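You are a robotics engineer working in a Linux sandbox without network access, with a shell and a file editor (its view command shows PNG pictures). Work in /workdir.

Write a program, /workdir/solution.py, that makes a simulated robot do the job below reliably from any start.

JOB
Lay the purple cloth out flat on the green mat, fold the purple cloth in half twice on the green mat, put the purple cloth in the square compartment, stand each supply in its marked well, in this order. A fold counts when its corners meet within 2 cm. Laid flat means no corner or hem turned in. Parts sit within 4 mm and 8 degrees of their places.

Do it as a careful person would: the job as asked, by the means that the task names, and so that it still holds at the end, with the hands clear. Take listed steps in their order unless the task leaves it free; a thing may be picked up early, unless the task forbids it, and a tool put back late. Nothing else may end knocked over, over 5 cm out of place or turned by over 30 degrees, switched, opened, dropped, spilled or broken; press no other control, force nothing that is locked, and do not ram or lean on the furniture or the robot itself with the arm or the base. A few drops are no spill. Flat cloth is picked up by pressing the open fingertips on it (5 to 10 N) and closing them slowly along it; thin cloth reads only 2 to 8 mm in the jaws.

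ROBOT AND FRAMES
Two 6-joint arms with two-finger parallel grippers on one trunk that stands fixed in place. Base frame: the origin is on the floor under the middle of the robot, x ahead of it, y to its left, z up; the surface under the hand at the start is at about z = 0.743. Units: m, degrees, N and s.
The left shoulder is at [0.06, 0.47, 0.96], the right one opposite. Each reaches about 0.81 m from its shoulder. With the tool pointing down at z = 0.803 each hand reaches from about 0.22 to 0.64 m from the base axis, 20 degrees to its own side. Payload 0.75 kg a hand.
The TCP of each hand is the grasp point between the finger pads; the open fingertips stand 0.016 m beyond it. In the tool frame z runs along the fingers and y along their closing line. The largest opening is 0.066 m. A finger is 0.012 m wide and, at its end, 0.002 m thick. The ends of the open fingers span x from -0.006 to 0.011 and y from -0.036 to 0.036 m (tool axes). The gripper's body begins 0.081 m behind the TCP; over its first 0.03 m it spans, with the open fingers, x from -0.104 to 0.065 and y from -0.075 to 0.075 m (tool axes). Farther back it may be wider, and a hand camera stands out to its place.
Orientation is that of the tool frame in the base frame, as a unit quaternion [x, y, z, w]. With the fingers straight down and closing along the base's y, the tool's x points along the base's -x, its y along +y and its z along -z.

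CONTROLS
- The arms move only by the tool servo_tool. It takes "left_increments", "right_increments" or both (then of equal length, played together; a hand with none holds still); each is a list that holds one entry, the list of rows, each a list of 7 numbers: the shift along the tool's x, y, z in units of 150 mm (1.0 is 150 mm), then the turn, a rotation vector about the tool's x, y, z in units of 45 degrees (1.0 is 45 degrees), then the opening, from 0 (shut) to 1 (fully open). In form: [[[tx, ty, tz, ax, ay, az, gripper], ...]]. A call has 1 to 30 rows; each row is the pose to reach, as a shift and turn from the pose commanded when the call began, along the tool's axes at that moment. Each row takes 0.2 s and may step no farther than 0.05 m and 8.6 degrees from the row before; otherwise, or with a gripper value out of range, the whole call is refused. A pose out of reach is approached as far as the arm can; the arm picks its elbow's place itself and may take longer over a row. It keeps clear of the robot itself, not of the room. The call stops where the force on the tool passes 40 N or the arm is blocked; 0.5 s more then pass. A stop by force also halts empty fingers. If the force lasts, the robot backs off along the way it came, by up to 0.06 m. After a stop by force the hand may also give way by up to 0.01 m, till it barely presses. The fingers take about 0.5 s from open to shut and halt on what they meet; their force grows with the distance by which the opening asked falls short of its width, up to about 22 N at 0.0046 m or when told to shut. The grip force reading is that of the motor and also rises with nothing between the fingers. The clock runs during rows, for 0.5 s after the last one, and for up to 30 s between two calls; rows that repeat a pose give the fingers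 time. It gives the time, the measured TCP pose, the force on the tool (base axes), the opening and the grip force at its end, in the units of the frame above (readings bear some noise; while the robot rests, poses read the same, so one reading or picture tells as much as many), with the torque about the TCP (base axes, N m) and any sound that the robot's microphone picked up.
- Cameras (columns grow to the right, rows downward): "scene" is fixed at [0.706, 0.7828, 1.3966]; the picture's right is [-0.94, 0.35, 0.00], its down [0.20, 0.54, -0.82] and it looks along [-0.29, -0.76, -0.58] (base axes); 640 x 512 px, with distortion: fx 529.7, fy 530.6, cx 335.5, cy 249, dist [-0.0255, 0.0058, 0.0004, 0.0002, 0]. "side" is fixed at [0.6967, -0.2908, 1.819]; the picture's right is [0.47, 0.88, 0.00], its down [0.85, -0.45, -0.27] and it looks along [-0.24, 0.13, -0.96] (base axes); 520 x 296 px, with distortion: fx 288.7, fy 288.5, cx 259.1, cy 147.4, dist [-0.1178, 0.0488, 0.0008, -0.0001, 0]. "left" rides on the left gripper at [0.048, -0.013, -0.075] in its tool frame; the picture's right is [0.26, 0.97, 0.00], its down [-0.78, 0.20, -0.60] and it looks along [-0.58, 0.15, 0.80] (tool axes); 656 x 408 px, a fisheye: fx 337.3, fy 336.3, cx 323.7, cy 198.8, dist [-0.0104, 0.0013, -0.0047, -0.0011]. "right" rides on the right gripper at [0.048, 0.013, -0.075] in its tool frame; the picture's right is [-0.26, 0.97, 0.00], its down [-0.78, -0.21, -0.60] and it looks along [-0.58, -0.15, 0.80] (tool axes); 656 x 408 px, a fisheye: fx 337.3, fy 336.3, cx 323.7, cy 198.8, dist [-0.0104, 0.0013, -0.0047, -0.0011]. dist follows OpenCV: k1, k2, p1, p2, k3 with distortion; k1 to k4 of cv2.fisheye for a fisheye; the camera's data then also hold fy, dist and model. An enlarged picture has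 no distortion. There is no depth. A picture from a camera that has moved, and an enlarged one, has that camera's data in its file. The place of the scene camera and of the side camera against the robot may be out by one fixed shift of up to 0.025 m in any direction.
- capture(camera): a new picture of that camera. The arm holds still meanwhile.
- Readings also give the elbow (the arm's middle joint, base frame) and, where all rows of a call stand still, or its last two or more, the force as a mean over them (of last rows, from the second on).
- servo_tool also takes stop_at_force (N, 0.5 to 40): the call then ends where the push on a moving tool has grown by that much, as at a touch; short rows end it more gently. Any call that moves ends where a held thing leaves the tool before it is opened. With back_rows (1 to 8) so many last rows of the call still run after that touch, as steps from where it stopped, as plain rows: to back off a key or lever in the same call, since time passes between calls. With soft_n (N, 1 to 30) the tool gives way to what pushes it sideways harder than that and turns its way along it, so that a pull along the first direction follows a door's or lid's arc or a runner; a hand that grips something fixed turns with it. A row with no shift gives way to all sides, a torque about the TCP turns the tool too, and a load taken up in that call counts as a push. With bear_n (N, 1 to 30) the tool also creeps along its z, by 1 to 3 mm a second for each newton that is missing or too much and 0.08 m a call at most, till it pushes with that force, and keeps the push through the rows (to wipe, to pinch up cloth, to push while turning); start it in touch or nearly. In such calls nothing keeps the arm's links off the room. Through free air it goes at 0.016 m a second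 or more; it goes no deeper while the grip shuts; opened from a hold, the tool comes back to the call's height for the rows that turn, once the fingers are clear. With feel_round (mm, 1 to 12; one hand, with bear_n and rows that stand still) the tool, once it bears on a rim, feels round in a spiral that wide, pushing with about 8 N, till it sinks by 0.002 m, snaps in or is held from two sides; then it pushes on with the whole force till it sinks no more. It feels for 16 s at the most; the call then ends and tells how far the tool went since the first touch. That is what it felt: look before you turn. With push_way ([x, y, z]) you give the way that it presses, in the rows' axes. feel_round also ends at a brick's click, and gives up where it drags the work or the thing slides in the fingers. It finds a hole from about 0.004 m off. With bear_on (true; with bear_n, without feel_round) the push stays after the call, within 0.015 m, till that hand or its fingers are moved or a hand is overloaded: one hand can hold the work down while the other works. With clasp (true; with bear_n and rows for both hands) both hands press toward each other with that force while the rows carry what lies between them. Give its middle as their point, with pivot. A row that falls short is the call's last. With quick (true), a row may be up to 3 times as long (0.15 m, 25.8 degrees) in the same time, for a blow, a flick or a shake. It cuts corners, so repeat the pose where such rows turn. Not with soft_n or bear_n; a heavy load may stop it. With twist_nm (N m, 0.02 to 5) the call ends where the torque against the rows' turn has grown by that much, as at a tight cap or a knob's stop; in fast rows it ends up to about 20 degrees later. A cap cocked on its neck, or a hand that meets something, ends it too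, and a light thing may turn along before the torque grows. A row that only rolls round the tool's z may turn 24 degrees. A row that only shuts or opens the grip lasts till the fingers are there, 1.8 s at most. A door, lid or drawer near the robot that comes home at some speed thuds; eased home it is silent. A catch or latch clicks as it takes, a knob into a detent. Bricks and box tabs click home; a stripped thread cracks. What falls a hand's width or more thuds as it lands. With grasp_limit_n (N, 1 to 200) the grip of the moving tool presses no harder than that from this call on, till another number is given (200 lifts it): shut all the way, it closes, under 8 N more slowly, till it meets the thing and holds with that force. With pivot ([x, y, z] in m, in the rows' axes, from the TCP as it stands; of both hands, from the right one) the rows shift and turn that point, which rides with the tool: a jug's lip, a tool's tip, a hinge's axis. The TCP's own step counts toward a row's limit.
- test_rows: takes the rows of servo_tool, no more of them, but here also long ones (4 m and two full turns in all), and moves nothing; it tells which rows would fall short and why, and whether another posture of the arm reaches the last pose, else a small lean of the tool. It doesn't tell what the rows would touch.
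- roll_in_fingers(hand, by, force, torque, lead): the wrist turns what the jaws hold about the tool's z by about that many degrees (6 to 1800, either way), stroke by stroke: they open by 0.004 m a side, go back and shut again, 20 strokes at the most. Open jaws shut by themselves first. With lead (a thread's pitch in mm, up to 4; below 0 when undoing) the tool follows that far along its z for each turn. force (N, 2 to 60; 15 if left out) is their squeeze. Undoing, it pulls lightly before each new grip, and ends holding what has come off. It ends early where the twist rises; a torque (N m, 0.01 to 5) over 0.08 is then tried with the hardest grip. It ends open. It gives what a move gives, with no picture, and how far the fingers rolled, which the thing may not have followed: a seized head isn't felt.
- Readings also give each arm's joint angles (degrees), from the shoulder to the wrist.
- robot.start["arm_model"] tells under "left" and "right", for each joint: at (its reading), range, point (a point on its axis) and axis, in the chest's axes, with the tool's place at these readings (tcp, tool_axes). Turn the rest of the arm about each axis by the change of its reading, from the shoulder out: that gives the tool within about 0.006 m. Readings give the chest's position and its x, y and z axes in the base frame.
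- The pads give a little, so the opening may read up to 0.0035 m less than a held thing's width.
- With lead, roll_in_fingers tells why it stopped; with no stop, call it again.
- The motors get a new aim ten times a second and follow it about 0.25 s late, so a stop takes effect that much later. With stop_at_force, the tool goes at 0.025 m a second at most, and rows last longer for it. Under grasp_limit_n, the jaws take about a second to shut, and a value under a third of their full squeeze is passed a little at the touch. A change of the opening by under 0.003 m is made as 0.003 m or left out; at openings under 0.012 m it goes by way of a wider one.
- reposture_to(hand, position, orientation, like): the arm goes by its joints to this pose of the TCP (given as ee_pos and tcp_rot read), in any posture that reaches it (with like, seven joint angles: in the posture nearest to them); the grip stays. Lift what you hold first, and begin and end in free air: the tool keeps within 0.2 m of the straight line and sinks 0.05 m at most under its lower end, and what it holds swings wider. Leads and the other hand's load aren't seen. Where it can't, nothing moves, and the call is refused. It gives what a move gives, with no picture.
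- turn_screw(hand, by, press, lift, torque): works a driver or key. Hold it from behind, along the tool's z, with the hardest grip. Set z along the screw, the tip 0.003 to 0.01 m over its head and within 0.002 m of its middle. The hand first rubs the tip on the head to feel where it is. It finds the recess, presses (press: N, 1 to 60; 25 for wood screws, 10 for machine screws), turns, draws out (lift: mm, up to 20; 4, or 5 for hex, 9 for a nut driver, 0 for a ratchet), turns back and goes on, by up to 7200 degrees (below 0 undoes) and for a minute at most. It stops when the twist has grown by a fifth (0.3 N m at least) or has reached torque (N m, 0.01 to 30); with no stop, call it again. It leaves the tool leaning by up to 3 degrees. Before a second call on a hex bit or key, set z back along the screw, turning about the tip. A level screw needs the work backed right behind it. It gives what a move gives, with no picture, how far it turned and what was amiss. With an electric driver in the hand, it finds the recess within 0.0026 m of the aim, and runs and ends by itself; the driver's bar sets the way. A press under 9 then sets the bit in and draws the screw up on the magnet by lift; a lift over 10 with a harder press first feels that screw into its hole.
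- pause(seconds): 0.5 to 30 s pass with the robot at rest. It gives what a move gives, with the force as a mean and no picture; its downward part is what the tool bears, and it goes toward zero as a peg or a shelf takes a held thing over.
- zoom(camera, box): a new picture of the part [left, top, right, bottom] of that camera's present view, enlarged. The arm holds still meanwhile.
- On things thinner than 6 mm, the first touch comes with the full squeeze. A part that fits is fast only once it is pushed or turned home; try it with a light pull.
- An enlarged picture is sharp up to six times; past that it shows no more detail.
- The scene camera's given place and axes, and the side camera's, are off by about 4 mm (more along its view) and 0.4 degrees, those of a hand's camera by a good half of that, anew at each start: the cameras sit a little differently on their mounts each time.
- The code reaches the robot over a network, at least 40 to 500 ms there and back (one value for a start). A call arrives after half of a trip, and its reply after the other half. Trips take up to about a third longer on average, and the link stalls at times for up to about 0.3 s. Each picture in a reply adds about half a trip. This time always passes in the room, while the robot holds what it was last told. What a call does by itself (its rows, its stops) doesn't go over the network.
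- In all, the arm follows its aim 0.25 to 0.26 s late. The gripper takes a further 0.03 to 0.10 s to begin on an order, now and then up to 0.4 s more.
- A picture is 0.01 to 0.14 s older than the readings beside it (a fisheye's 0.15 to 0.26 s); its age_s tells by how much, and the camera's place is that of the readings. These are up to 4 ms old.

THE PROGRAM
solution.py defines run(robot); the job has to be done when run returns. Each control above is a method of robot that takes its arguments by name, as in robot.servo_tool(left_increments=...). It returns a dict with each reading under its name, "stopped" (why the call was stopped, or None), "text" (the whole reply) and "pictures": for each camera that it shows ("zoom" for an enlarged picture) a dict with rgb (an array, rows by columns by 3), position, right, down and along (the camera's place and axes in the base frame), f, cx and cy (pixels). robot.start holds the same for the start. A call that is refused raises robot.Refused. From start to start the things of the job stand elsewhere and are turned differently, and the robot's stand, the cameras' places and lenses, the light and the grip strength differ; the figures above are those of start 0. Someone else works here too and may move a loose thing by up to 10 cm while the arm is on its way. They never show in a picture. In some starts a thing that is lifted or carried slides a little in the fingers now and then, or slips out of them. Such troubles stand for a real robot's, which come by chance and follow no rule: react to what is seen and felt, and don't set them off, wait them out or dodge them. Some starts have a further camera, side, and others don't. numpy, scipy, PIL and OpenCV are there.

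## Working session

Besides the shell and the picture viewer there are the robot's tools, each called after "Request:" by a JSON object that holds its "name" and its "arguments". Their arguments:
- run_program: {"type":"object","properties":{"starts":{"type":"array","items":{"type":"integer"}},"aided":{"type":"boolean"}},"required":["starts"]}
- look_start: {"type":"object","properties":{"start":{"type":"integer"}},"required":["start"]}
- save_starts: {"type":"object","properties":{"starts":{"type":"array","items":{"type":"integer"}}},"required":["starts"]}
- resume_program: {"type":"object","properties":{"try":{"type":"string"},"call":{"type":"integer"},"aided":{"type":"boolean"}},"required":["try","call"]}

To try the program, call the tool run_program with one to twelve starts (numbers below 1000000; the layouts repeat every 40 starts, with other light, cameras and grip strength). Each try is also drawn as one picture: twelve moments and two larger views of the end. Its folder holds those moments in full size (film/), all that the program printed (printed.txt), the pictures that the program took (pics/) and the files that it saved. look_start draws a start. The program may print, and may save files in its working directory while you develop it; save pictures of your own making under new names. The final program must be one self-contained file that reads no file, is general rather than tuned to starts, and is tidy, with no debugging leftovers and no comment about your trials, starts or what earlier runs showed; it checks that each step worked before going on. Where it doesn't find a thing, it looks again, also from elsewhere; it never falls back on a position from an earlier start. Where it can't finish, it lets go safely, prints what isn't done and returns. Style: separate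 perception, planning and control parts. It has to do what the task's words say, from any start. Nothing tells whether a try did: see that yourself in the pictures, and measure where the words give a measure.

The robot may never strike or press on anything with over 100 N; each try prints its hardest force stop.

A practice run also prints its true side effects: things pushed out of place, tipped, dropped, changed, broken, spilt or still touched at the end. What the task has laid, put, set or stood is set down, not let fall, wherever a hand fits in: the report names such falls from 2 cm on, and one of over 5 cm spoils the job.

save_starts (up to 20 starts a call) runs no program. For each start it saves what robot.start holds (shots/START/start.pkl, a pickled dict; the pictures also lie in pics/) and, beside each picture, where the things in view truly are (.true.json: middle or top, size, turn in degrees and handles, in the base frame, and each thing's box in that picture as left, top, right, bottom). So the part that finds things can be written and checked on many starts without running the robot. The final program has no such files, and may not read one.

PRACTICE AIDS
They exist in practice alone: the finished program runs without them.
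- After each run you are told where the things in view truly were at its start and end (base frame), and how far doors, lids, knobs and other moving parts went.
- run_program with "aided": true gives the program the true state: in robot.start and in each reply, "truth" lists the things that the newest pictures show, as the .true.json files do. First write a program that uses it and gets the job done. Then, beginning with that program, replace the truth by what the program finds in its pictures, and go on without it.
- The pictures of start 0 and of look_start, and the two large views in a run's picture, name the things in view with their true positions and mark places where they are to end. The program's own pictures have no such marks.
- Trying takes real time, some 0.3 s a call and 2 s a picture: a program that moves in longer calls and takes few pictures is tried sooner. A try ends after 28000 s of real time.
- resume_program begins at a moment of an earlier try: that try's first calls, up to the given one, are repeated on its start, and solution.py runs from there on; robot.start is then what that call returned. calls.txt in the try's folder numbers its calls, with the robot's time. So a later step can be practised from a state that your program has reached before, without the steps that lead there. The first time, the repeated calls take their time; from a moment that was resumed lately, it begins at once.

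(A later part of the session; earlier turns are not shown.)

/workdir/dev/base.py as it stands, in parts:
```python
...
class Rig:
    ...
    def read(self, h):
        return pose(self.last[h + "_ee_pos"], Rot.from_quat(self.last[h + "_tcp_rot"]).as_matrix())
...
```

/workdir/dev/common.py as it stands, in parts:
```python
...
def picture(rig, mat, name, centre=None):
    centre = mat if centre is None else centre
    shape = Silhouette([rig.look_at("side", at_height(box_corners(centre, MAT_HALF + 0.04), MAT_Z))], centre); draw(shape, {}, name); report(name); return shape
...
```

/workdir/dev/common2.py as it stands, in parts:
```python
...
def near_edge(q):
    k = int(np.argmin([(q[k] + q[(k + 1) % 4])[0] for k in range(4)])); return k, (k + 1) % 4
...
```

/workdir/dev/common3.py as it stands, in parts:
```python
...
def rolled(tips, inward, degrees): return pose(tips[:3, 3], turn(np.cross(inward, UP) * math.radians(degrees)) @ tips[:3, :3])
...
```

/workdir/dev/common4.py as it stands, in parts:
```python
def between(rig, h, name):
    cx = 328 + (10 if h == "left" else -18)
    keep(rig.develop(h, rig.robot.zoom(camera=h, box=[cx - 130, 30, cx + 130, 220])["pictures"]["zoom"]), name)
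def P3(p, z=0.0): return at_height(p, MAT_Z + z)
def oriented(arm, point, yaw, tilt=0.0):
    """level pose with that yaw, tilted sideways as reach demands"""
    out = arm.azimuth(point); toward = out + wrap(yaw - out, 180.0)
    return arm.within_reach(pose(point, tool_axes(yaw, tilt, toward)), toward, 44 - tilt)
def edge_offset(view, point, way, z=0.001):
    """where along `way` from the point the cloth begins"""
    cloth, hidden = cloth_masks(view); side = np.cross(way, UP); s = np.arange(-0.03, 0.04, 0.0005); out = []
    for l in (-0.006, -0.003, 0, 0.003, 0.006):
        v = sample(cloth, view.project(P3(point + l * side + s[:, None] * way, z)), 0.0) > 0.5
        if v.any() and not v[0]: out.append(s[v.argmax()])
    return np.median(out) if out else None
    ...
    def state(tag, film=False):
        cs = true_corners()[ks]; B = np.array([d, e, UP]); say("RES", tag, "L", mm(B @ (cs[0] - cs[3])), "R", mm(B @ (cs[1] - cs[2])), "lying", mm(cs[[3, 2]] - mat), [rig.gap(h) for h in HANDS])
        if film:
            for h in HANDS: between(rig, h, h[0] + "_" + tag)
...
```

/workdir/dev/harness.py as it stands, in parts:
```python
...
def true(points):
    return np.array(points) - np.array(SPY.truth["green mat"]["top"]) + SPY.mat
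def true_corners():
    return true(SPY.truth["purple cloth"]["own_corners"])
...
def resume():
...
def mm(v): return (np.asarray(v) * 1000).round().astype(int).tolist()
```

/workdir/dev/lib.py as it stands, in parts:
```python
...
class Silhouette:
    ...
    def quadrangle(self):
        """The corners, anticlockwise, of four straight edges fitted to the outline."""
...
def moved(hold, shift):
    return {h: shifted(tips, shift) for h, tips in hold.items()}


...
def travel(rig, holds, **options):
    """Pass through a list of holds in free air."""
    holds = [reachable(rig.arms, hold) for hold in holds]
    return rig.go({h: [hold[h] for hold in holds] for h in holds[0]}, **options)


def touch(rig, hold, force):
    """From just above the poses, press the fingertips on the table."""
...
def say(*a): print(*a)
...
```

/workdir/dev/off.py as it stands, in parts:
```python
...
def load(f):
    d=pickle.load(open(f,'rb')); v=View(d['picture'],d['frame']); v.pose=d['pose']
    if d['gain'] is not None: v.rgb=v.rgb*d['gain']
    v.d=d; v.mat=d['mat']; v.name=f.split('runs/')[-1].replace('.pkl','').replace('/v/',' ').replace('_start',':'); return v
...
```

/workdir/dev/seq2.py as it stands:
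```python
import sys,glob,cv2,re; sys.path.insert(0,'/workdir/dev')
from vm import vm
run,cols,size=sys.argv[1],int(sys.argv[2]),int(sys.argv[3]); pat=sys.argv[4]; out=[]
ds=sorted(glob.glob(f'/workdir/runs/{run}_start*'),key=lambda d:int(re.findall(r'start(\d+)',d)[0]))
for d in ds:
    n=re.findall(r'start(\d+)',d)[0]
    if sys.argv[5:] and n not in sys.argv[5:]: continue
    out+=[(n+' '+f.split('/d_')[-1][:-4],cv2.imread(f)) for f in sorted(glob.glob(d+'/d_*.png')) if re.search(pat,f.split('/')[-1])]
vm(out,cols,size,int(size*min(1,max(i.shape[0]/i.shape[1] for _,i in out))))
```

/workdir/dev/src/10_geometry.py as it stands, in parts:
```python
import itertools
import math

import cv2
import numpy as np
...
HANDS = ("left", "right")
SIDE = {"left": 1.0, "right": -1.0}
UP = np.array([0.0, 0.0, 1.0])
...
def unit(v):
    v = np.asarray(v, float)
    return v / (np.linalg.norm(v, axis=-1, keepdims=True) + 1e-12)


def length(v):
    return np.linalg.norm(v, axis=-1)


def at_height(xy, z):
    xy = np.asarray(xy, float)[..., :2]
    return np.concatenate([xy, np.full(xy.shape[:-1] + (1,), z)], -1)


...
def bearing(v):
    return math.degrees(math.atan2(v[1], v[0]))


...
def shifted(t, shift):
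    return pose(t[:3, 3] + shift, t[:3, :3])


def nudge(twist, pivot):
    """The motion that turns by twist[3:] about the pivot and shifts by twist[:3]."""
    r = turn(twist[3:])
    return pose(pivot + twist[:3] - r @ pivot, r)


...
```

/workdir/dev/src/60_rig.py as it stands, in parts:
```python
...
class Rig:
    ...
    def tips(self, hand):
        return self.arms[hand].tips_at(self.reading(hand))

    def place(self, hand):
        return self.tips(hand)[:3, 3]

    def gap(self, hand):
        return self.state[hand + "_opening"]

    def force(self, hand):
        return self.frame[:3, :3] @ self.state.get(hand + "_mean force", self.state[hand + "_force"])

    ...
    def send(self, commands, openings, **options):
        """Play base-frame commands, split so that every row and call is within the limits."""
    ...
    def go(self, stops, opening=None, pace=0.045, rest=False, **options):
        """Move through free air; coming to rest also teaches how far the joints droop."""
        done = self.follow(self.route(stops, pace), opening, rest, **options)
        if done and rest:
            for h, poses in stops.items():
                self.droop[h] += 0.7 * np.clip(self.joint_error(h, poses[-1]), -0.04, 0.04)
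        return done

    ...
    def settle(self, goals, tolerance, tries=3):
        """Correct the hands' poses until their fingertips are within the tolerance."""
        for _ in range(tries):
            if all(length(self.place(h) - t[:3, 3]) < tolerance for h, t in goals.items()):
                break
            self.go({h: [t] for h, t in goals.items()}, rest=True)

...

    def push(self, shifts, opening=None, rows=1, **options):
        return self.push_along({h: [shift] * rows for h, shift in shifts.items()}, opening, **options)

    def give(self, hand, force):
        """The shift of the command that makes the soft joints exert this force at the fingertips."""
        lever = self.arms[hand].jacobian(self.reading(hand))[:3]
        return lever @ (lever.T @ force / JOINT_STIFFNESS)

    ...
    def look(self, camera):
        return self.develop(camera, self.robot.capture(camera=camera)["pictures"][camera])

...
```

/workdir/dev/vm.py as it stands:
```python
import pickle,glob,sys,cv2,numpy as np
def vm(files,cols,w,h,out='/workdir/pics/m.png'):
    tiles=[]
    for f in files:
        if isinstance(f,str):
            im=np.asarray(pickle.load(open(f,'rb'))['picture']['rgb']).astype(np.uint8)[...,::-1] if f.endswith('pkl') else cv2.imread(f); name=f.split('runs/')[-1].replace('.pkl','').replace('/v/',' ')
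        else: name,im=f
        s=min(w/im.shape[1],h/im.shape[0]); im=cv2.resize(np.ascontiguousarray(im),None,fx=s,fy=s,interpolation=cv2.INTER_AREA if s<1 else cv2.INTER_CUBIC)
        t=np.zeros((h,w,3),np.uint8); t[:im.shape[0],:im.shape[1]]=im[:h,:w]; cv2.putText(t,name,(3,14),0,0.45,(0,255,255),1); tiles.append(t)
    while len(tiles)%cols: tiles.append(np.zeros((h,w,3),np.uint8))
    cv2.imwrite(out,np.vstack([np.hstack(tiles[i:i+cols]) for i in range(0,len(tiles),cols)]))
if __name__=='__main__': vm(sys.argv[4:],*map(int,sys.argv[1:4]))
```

View /workdir/pics/m.png

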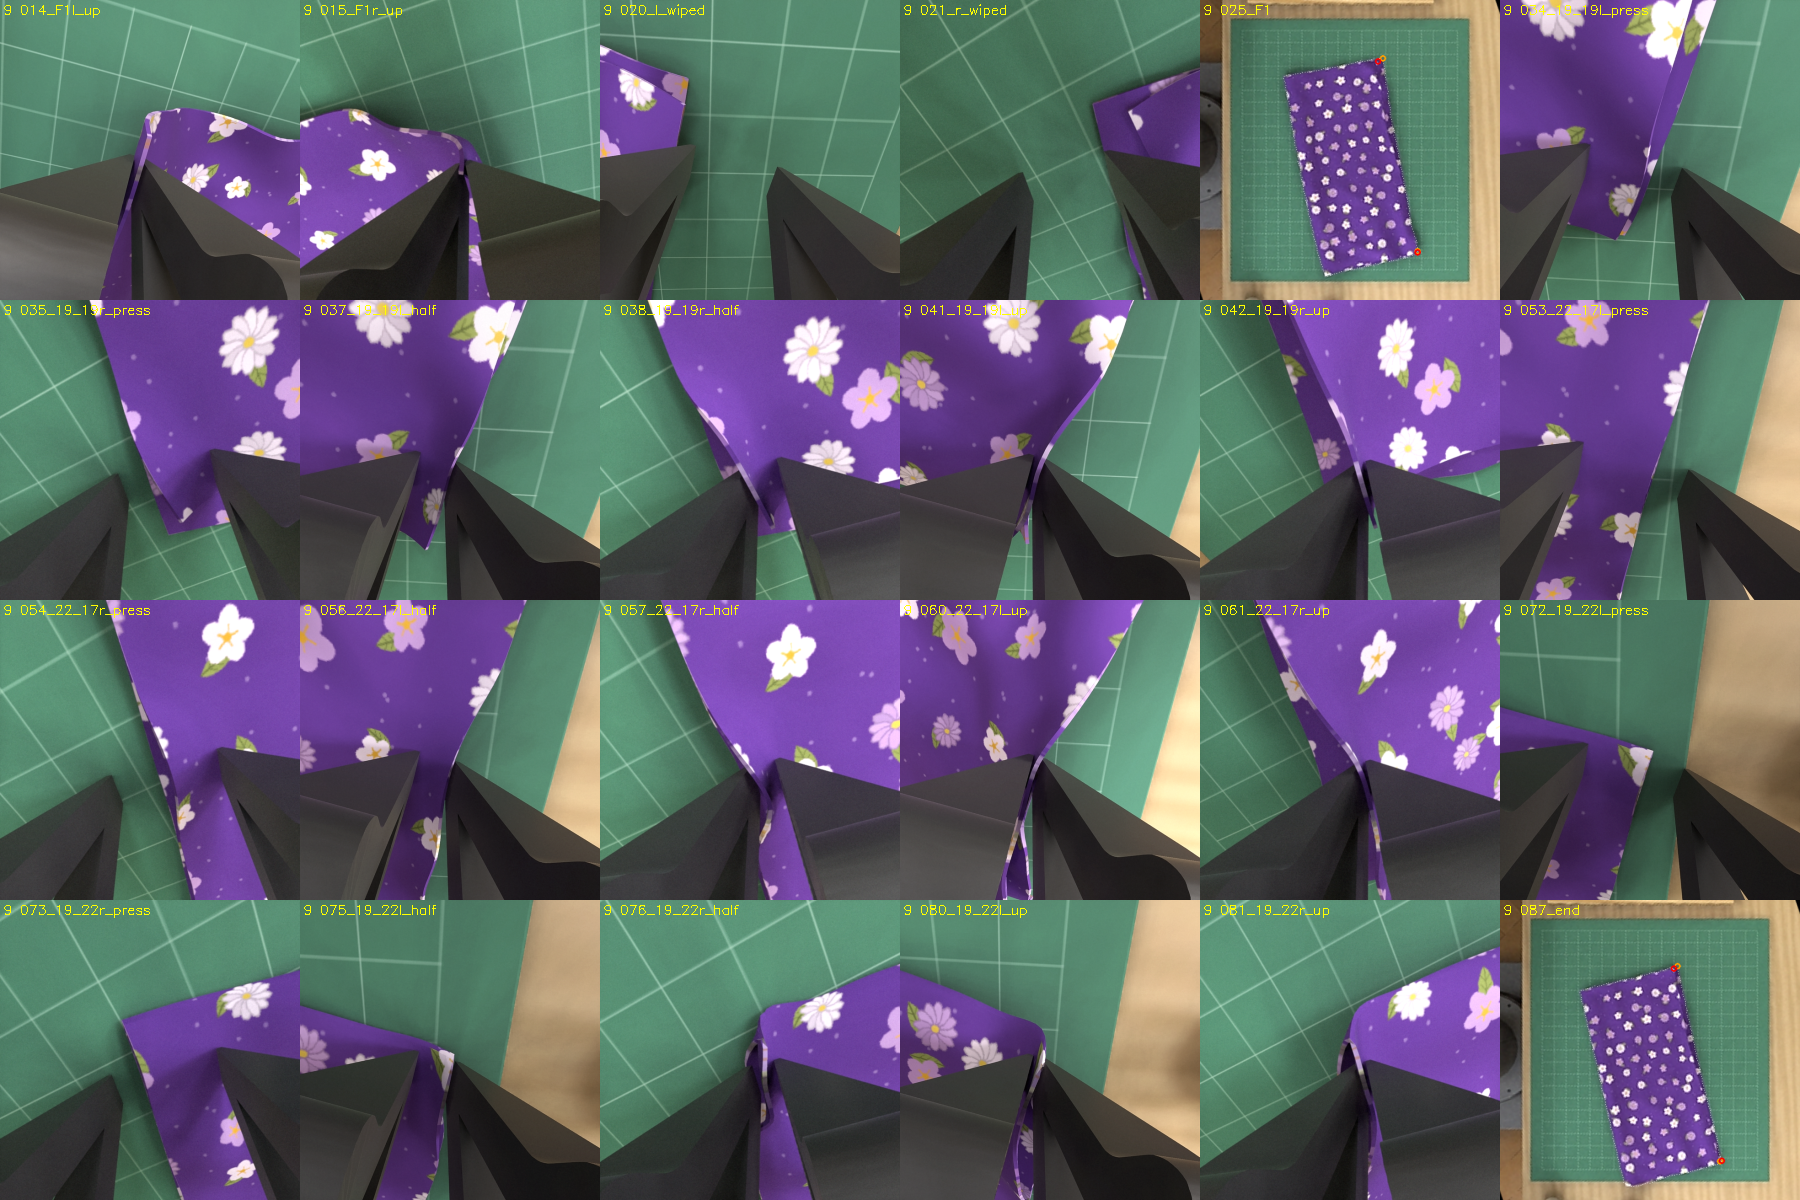

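```bash
cd /workdir/dev; python3 - <<'E'
import pickle
for n,name,kw,r in pickle.load(open('../runs/019_start9/log.pkl','rb')):
    if r.get('stopped'): print(n,repr(r['stopped'])); t=r['text']
print(t[:600])
s=open('src/60_rig.py').read()
s=s.replace('''    def push(self, shifts''','''    def work_fingers(self, twists, openings):
        """Play twists about the fingertips from the present commands, going on where cloth slips in the jaws."""
        back = np.linalg.inv(self.frame)
        commands = {h: [back @ nudge(twist, self.place(h)) @ self.frame @ self.command[h] for twist in rows]
                    for h, rows in twists.items()}
        done = 0
        while done < len(openings):
            if self.send({h: rows[done:] for h, rows in commands.items()}, {h: openings[done:] for h in commands}):
                break
            slipped = re.search(r"stopped in row (\\d+).*held thing", self.state["text"])
            if not slipped:
                return False
            done += max(int(slipped.group(1)) - 1, 1)
        return True

    def push(self, shifts''')
open('src/60_rig.py','w').write(s)
s=open('src/10_geometry.py').read().replace("import math\n","import math\nimport re\n"); open('src/10_geometry.py','w').write(s)
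s=open('common4.py').read()
s+='''
def nip2(rig, hems, ways, yaws, bites, steps, name, force=8.0, margin=0.007, film=1, layers=2, tilts=None):
    opening = max(bites.values()) + margin; angle = lambda h, w: math.asin(steps[h] / max(w, 0.010))
    def poses(): return {h: rolled(oriented(rig.arms[h], hems[h] + ways[h] * (bites[h] - opening / 2) + UP * steps[h] / 2, yaws[h], (tilts or {}).get(h, 0)), ways[h], math.degrees(angle(h, opening))) for h in hems}
    travel(rig, [moved(poses(), UP * 0.06), moved(poses(), UP * 0.025)], opening=opening, rest=True)
    for h in hems:
        o = edge_offset(rig.look(h), hems[h], ways[h], 0.003)
        if o is not None: hems[h] = hems[h] + o * ways[h]
    hold = poses(); hover = moved(hold, UP * 0.012); travel(rig, [hover], rest=True); rig.settle(hover, 0.0015, 1); touch(rig, hold, force)
    widths = np.linspace(opening, 0.008, 7)[1:]
    tw = lambda h, w, ease=0.0: np.concatenate([ways[h] * (opening - w) / 2 + rig.give(h, UP * force * ease), np.cross(ways[h], UP) * (angle(h, w) - angle(h, opening))])
    rig.work_fingers({h: [tw(h, w) for w in widths] for h in hems}, widths)
    say("RES half", [(mm(np.array([ways[h], UP]) @ (rig.place(h) - hems[h])), round(float(rig.tips(h)[2, 1]) * 57.3, 1), (np.array([ways[h], UP]) @ rig.force(h)).round().tolist(), rig.gap(h)) for h in hems])
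    if film > 1:
        for h in hems: between(rig, h, name + h[0] + "_half")
    rig.work_fingers({h: [np.concatenate([ways[h] * 0.003 + rig.give(h, UP * force * ease), np.zeros(3)]) for ease in (0.3, 0.5, 0.7, 1)] for h in hems}, [0.008, 0.0, 0.0, 0.0])
    rig.go({h: [shifted(t, ways[h] * opening / 2 + UP * 0.04)] for h, t in hold.items()}, opening=0.0, pace=0.012)
    if film:
        for h in hems: between(rig, h, name + h[0] + "_up")
    say("RES nip", name, [rig.gap(h) for h in hems], [mm((true_corners()[length(true_corners() - rig.place(h)).argsort()[:layers]] - rig.place(h)) @ np.array([np.cross(ways[h], UP), ways[h], UP]).T) for h in hems])
    return {h: shifted(t, ways[h] * opening / 2) for h, t in hold.items()}
def lay_back(rig, hold, ways):
    back = {h: shifted(t, UP * 0.006 - ways[h] * 0.005) for h, t in hold.items()}
    travel(rig, [back]); travel(rig, [{h: shifted(t, -ways[h] * s) for h, t in back.items()} for s in (0.012, 0.03)], opening=0.028)
'''
open('common4.py','w').write(s)
E
cat > e14.py <<'E'
def experiment(robot):
    rig, mat = resume(); shape = picture(rig, mat, "F1"); q = shape.quadrangle(); q = np.roll(q, -near_edge(q)[0], 0)
    ends = {"left": (q[3], q[0]), "right": (q[2], q[1])}
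    for s, bl, br, sl, sr in ((0.022, 20, 21, 1.6, 2.0), (0.09, 20, 20, 2.2, 1.5), (0.022, 21, 21, 2.2, 2.8)):
        d = {h: at_height(unit(b - a), 0) for h, (a, b) in ends.items()}; ways = {h: -np.cross(d[h], UP) * SIDE[h] for h in HANDS}
        hems = {h: P3(ends[h][0]) + s * d[h] for h in HANDS}; bites = {"left": bl / 1000, "right": br / 1000}
        lay_back(rig, nip2(rig, hems, ways, {h: bearing(d[h]) for h in HANDS}, bites, {"left": sl / 1000, "right": sr / 1000}, "%s_%s" % (sl, sr), film=2), ways)
E
./build.sh common.py common2.py common3.py common4.py e14.py
```

```text
11 'stopped in row 1 (right hand): the held thing left the tool; the commanded pose is now the measured one'
55 'stopped in row 5 (right hand): the held thing left the tool; the commanded pose is now the measured one'
77 'stopped in row 1 (right hand): the held thing left the tool; the commanded pose is now the measured one'
time: 238.5
left_ee_pos: [0.397, 0.1589, 0.7612]
left_tcp_rot: [0.119, 0.992, -0.04, 0.0]
left_force: [1.0, 0.0, 5.7]
left_ft_torque: [0.06, 0.1, -0.02]
left_opening: 0.0106
left_grip_force: 7.5
left_joint angles: [41.1, 37.2, 0.0, 95.3, 5.4, 45.1, 23.6]
left_elbow: [0.2331, 0.32, 1.1631]
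right_ee_pos: [0.3411, -0.1453, 0.7607]
right_tcp_rot: [0.086, 0.996, 0.037, 0.013]
right_force: [-0.8, -1.0, 2.9]
right_ft_torque: [0.17, -0.1, -0.03]
right_opening: 0.0077
right_grip_force: 0.6
right_joint angles: [48.5, 32.5, 0.0, 104.9, 2.2, 38.2, 56.6]
right_elbow: [0.1997, -0.3117, 1.1811]
left joints a
```

Request:
{"name": "resume_program", "arguments": {"try": "019_start9", "call": 25, "aided": true}}

```text
start 9: the program ran to its end; ended at 34 s after 3 calls; force stops 0; side effects: none; picture: runs/020_start9/film.png
truly, at the start (base frame, m): purple cloth middle [0.543, 0.315, 0.764], its own corners [[0.48, 0.409, 0.741], [0.48, 0.29, 0.741], [0.474, 0.235, 0.743], [0.617, 0.385, 0.747]], 20% lying open; green mat top [0.425, -0.04, 0.743], turned -90.0 degrees; square compartment top [0.452, -0.395, 0.745], turned -90.0 degrees; small foam ball middle [0.387, 0.381, 0.762], turned -85.0 degrees; small glue pot middle [0.262, 0.223, 0.761], turned 122.0 degrees; blue pin tube middle [0.279, 0.403, 0.764], turned -134.0 degrees; red ribbon roll middle [0.391, 0.236, 0.755], turned 4.0 degrees; gold thread bobbin middle [0.299, 0.287, 0.76], turned -27.0 degrees
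truly, at the end (base frame, m): purple cloth middle [0.544, 0.315, 0.762], its own corners [[0.479, 0.409, 0.741], [0.476, 0.292, 0.741], [0.466, 0.266, 0.759], [0.645, 0.362, 0.741]], 20% lying open; green mat top [0.425, -0.04, 0.743], turned -90.0 degrees; square compartment top [0.452, -0.395, 0.745], turned -90.0 degrees; small foam ball middle [0.387, 0.381, 0.762], turned -85.0 degrees; small glue pot middle [0.262, 0.223, 0.761], turned 122.0 degrees; blue pin tube middle [0.279, 0.403, 0.764], turned -134.0 degrees; red ribbon roll middle [0.391, 0.236, 0.755], turned 4.0 degrees; gold thread bobbin middle [0.299, 0.287, 0.76], turned -27.0 degrees; wooden kit case middle [0.41, -0.395, 0.752], turned -90.0 degrees
TypeError: 'NoneType' object is not subscriptable
```

```bash
cd /workdir/dev; head -3 ../runs/019_start9/calls.txt;  cat ../runs/020_start9/log.txt | grep -v -E "touch|edge" | cut -c1-170; python3 seq2.py 020 4 300 "[lr]_"
```

```text
1 3.4 s servo_tool
2 3.5 s capture
3 3.8 s zoom
[#0 30s r45] RESUME /workdir/runs/015_start9/log.pkl
[#2 33s r54] CHECKPOINT resumed
[#3 33s r55] F1 open 0.2 corners(mm, mat) [[54, 449, -2], [51, 332, -2], [41, 306, 16], [220, 402, -2]]
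[#3 33s r55] Traceback (most recent call last):
  File "solution.py", line 1319, in run
    try: (globals().get("experiment") or _main)(SPY)
         ~~~~~~~~~~~~~~~~~~~~~~~~~~~~~~~~~~~~~~^^^^^
  File "solution.py", line 1700, in experiment
    lay_back(rig, nip2(rig, hems, ways, {h: bearing(d[h]) for h in HANDS}, bites, {"left": sl / 1000, "right": sr / 1000}, "%s_%s" % (sl, sr), film=2), ways)
                  ~~~~^^^^^^^^^^^^^^^^^^^^^^^^^^^^^^^^^^^^^^^^^^^^^^^^^^^^^^^^^^^^^^^^^^^^^^^^^^^^^^^^^^^^^^^^^^^^^^^^^^^^^^^^^^^^^^^^^^^^^^^^^^^^^^^^
  File "solution.py", line 1674, in nip2
    travel(rig, [moved(poses(), UP * 0.06), moved(poses(), UP * 0.025)], opening=opening, rest=True)
                       ~~~~~^^
  File "solution.py", line 1673, in poses
    def poses(): return {h: rolled(oriented(rig.arms[h], hems[h] + ways[h] * (bites[h] - opening / 2) + UP * steps[h] / 2, yaws[h], (tilts or {}).get(h, 0)), ways[h], mat
                            ~~~~~~^^^^^^^^^^^^^^^^^^^^^^^^^^^^^^^^^^^^^^^^^^^^^^^^^^^^^^^^^^^^^^^^^^^^^^^^^^^^^^^^^^^^^^^^^^^^^^^^^^^^^^^^^^^^^^^^^^^^^^^^^^^^^^^^^^^^^^^^
  File "solution.py", line 1557, in rolled
    def rolled(tips, inward, degrees): return pose(tips[:3, 3], turn(np.cross(inward, UP) * math.radians(degrees)) @ tips[:3, :3])
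                                                   ~~~~^^^^^^^
TypeError: 'NoneType' object is not subscriptable

[#3 33s r55] ENDTraceback (most recent call last):
  File "/workdir/dev/seq2.py", line 9, in <module>
    vm(out,cols,size,int(size*min(1,max(i.shape[0]/i.shape[1] for _,i in out))))
                                    ~~~^^^^^^^^^^^^^^^^^^^^^^^^^^^^^^^^^^^^^^
ValueError: max() iterable argument is empty
```

Request:
{"name": "resume_program", "arguments": {"try": "019_start9", "call": 114, "aided": true}}

```text
start 9: the program ran to its end; ended at 252 s after 55 calls; force stops 0; side effects: kit crepe is still touched; picture: runs/021_start9/film.png
truly, at the start (base frame, m): purple cloth middle [0.543, 0.315, 0.764], its own corners [[0.48, 0.409, 0.741], [0.48, 0.29, 0.741], [0.474, 0.235, 0.743], [0.617, 0.385, 0.747]], 20% lying open; green mat top [0.425, -0.04, 0.743], turned -90.0 degrees; square compartment top [0.452, -0.395, 0.745], turned -90.0 degrees; small foam ball middle [0.387, 0.381, 0.762], turned -85.0 degrees; small glue pot middle [0.262, 0.223, 0.761], turned 122.0 degrees; blue pin tube middle [0.279, 0.403, 0.764], turned -134.0 degrees; red ribbon roll middle [0.391, 0.236, 0.755], turned 4.0 degrees; gold thread bobbin middle [0.299, 0.287, 0.76], turned -27.0 degrees
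truly, at the end (base frame, m): purple cloth middle [0.447, 0.015, 0.746], its own corners [[0.493, -0.166, 0.744], [0.484, -0.167, 0.751], [0.56, 0.157, 0.752], [0.563, 0.161, 0.746]], 50% lying open; green mat top [0.425, -0.04, 0.743], turned -90.0 degrees; square compartment top [0.452, -0.395, 0.745], turned -90.0 degrees; small foam ball middle [0.387, 0.381, 0.762], turned -85.0 degrees; small glue pot middle [0.262, 0.223, 0.761], turned 122.0 degrees; blue pin tube middle [0.279, 0.403, 0.764], turned -134.0 degrees; red ribbon roll middle [0.391, 0.236, 0.755], turned 4.0 degrees; gold thread bobbin middle [0.299, 0.287, 0.76], turned -27.0 degrees; wooden kit case middle [0.41, -0.395, 0.752], turned -90.0 degrees
```

```bash
cd /workdir/dev; cat ../runs/021_start9/log.txt | grep -v -E "touch|edge" | cut -c1-170; python3 seq2.py 021 4 300 "[lr]_"
```

```text
[#0 191s r79] RESUME /workdir/runs/019_start9/log.pkl
[#2 193s r81] CHECKPOINT resumed
[#3 193s r83] F1 open 0.5 corners(mm, mat) [[55, -153, 1], [47, -148, 4], [113, 169, 12], [113, 171, 1]]
[#12 210s r119]   force {'l': [0.5, -0.4, -0.1], 'r': [-0.6, -1.3, -0.2]} [array([ 7.9, -7. ,  9.2]), array([-2. , -1.1,  8.8])] level [3.6, -4.5]
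[#13 213s r135] REPLY servo_tool ['stopped in row 6 (right hand): the held thing left the tool; the commanded pose is now the measured one']
[#14 214s r140] RES half [([10, 2], 9.0, [1.0, 1.0], 0.0077), ([17, 1], -12.0, [1.0, 3.0], 0.007)]
[#20 217s r166] RES nip 1.6_2.0 [0.0022, 0.0019] [[[-20, -4, 16], [-26, 2, 17]], [[11, -1, 14], [20, -10, -8]]]
[#28 226s r190]   force {'l': [-1.6, -0.5, -0.1], 'r': [-0.0, -0.9, 0.1]} [array([0. , 1.3, 9. ]), array([0.9, 1.1, 6.4])] level [4.9, -3.4]
[#29 228s r201] RES half [([14, 1], 12.6, [-2.0, 13.0], 0.009), ([16, 1], -8.7, [-1.0, 10.0], 0.0099)]
[#35 232s r228] RES nip 2.2_1.5 [0.0026, 0.0019] [[[-99, -24, -15], [-101, -22, -29]], [[74, -18, -32], [96, -16, -37]]]
[#45 242s r262]   force {'l': [1.5, -0.7, -0.1], 'r': [-0.9, -1.0, -0.3]} [array([-5.9,  4.9,  4.9]), array([ 1. ,  1.7, 12.8])] level [4.7, -5.9]
[#46 245s r276] REPLY servo_tool ['stopped in row 6 (right hand): the held thing left the tool; the commanded pose is now the measured one']
[#47 246s r280] REPLY servo_tool ['stopped in row 1 (right hand): the held thing left the tool; the commanded pose is now the measured one']
[#47 246s r280] RES half [([16, 1], 12.5, [-1.0, 3.0], 0.0083), ([17, 1], -16.8, [0.0, 1.0], 0.0074)]
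[#53 249s r303] RES nip 2.2_2.8 [0.0019, 0.0019] [[[-36, 4, 12], [-43, -16, -29]], [[10, 0, 20], [33, -16, -36]]]
[#55 252s r313] END
```

View /workdir/pics/m.png

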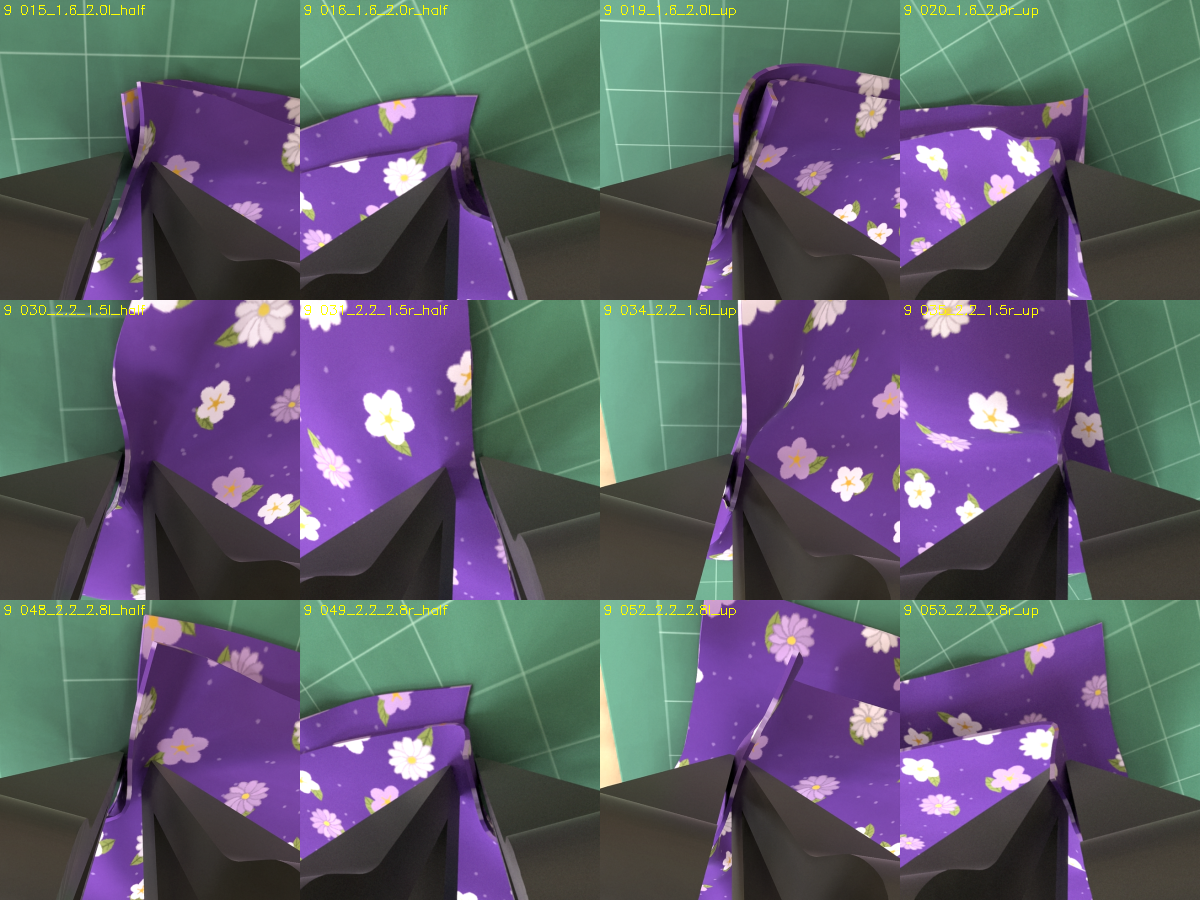

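```bash
cd /workdir/dev; cat dry.py; sed -n '/def box/,$p' e5.py | head -40; tail -22 e5.py; python3 - <<'E'
import json
for t in json.load(open(__import__('glob').glob('/workdir/shots/5/pics/*side.true.json')[0] if __import__('glob').glob('/workdir/shots/5/pics/*side.true.json') else __import__('glob').glob('/workdir/shots/5/*side*.true.json')[0])): print(t)
E
```

```text
import sys,os,pickle,json,numpy as np
from scipy.spatial.transform import Rotation as Rot
n=int(sys.argv[1]); src=open('/workdir/solution.py').read()
class Dry:
    class Refused(Exception): pass
    def __init__(s):
        s.start=pickle.load(open(f'/workdir/shots/{n%20}/start.pkl','rb')); s.start['truth']=json.load(open(f'/workdir/shots/{n%20}/pics/000_scene.true.json'))['things']; s.s=dict(s.start,text='')
    def servo_tool(s,**kw):
        s.s=dict(s.s)
        for h in('left','right'):
            if h+'_increments' in kw:
                r=np.array(kw[h+'_increments'][0]); assert len(r)<=30 and np.isfinite(r).all(); q=3 if kw.get('quick') else 1
                p=np.vstack([np.zeros(7),r]); assert np.linalg.norm(np.diff(p[:,:3],axis=0),axis=1).max()*.15<=.05*q
                R=Rot.from_rotvec(p[:,3:6]*45,degrees=True); assert np.degrees((R[:-1].inv()*R[1:]).magnitude()).max()<=8.6*q
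                R0=Rot.from_quat(s.s[h+'_tcp_rot']); P=s.s[h+'_ee_pos']+R0.apply(p[:,:3]*.15); Z=(R0*R).apply([0,0,1])
                d=np.linalg.norm(P-.2*Z-[.06,.47 if h=='left' else -.47,.96],axis=1).max()
                if d>0.6: print('OVERREACH',h,round(d,3),'t',s.s['time'],P[-1].round(2))
                s.s[h+'_ee_pos']=list(P[-1]); s.s[h+'_tcp_rot']=list((R0*R[-1]).as_quat()); s.s[h+'_opening']=max(r[-1,6]*.066,.002); k=len(r)
        s.s['time']+=k*.2+.6; return s.s
    def reposture_to(s,hand,position,orientation,like): s.s=dict(s.s); s.s[hand+'_ee_pos']=position; s.s[hand+'_tcp_rot']=orientation; return s.s
    def pause(s,seconds): s.s=dict(s.s,time=s.s['time']+seconds); return s.s
    def capture(s,camera): return dict(text='',pictures={camera:dict(s.start['pictures'][camera])})
    def zoom(s,camera,box): return dict(text='',pictures={'zoom':dict(s.start['pictures'][camera])})
FAKE='''
SHAPES=[[(-.1,-.1),(.05,-.05),(.1,.1),(-.03,.06)],[(-.12,.13),(-.1,0),(.14,-.17),(.02,.1)],[(.1,.18),(-.14,.02),(.1,-.2)],[(-.15,-.15),(.15,-.15),(.15,.1),(.1,.15),(-.15,.15)],[(-.163,-.163),(.163,-.163),(.163,.163),(-.163,.163)]]
def survey(rig,mat):
    v=rig.look("side"); p=np.array(SHAPES.pop(0) if len(SHAPES)>1 else SHAPES[0]); v.rgb=np.zeros_like(v.rgb)+MAT_COLOUR.astype(np.float32)
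    cv2.fillPoly(v.rgb,[v.project(at_height(p+mat[:2],MAT_Z)).round().astype(np.int32)],(75,40,110)); SPY.robot.start['truth'][:]=[dict(t,own_corners=at_height(p[[0,1,-2,-1]]+SPY.truth['green mat']['top'][:2],MAT_Z),lies_open=1) if t['name']=='purple cloth' else t for t in SPY.robot.start['truth']]; rig.pause(); return Silhouette([v],mat)
def picture(rig,mat,name,centre=None):
    c=np.array([max(.445-mat[0],-.075),float(os.environ.get("YC",.03))]); d,e=heading(65)[:2]*.165,heading(-25)[:2]*.082
    if name.startswith('F1'): SHAPES[:]=[np.array([c-d-e,c-d-e,c-d+e,c+d+e,c+d-e,c+d-e])]
    if name.startswith('F2'): SHAPES[:]=[np.array([c-d*.6-e,c-d*.6+e,c+d*.4+e,c+d*.4-e]),[(-.163,-.163),(.163,-.163),(.163,.163),(-.163,.163)]]
    return survey(rig,mat)
'''
os.system(f'rm -rf /tmp/dry_start{n}'); os.makedirs(f'/tmp/dry_start{n}'); os.chdir(f'/tmp/dry_start{n}')
g={'__name__':'sol'}; exec(compile(src,'/workdir/solution.py','exec'),g); g['calibrate_arms']=lambda *a:None; exec(FAKE,g); g['run'](Dry()); os.system('tail -n %s log.txt | cut -c1-200'%(sys.argv[2] if len(sys.argv)>2 else 6))
    q = shape.quadrangle(); hold = {}
    for h in HANDS:
        k, c, ex, ey = corner_frame(q, h); hold[h] = closing_along(rig.arms[h], (c + corner_frame(q, h, False)[1]) / 2 + 0.015 * ey, ex)
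    tilt = (0, 25)[n % 2]; w = length(line_of(hold)) + 0.003
    end = {h: pose([0.365, -0.07 + SIDE[h] * w / 2, MAT_Z + 0.010], tool_axes(-90 * SIDE[h], tilt, 0)) for h in HANDS}
    if not (hang_fold(rig, hold, end, heading(180), 0.046, name="F1") or hang_fold(rig, hold, end, heading(180), 0.056, name="F1")): return
    shape = picture(rig, mat, "F1_t%d" % tilt); checkpoint(rig, "fold1"); cs = true_corners(); cs = cs[cs[:, 1].argsort()]; say("RES fold1", mm(cs[0] - cs[1]), mm(cs[2] - cs[3]))
    q = shape.quadrangle(); a, b = (sum(corner_frame(q, h, near)[1] for h in HANDS) / 2 for near in (True, False)); d = unit(b - a); w = np.cross(UP, d)
    if n % 3:
        hold = {"left": closing_along(rig.arms["left"], a + 0.016 * d, w, 38), "right": closing_along(rig.arms["right"], b - 0.02 * d, w)}
        if any(t is None for t in hold.values()) or room_between(rig.arms, hold) < 0.015: say("no room"); n = 0
    if n % 3 == 0: hold = {"right": closing_along(rig.arms["right"], (a + b) / 2, w)}
    end = moved(hold, UP * 0.012 - w * 0.01)
    if not (hang_fold(rig, hold, end, -w, 0.056, 0.21, "F2") or hang_fold(rig, hold, end, -w, 0.064, 0.21, "F2")): return
    shape = picture(rig, mat, "F2_%d" % len(hold)); checkpoint(rig, "fold2"); say("RES fold2", len(hold), spread_of(true_corners())); closeup(rig, at_height(shape.centre, MAT_Z), "F2c", 0.09)
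    q = shape.quadrangle(); a, b = (corner_frame(q, "right", near)[1] for near in (True, False)); w = np.cross(UP, unit(b - a))
    hold = {"right": closing_along(rig.arms["right"], (a + b) / 2 + w * 0.012, w)}
    if not pinch(rig, hold, 0.05): say("RES pinchfail carry"); put_back(rig, hold); return
    box = np.array([mat[0] + 0.027, -0.395 + mat[1] + 0.04, MAT_Z]); p = hold["right"][:3, 3]; z = (0.05, 0.08)[start_number() // 2 % 2]
    legs = [{"right": pose(at_height(xy, MAT_Z + hz), tool_axes())} for xy, hz in ((p + [0, -0.02, 0], z), ([box[0], -0.24], z), (box + [0, -0.04, 0], z), (box + [0, -0.07, 0], 0.016))]
    travel(rig, legs[:2], pace=0.025); closeup(rig, rig.place("right"), "carry", 0.12); travel(rig, legs[2:], pace=0.025); rig.grip(["right"], 0.035); park(rig, ["right"])
    picture(rig, mat, "box", box); say("RES box", z, spread_of(true_corners()))
time_s
things
```

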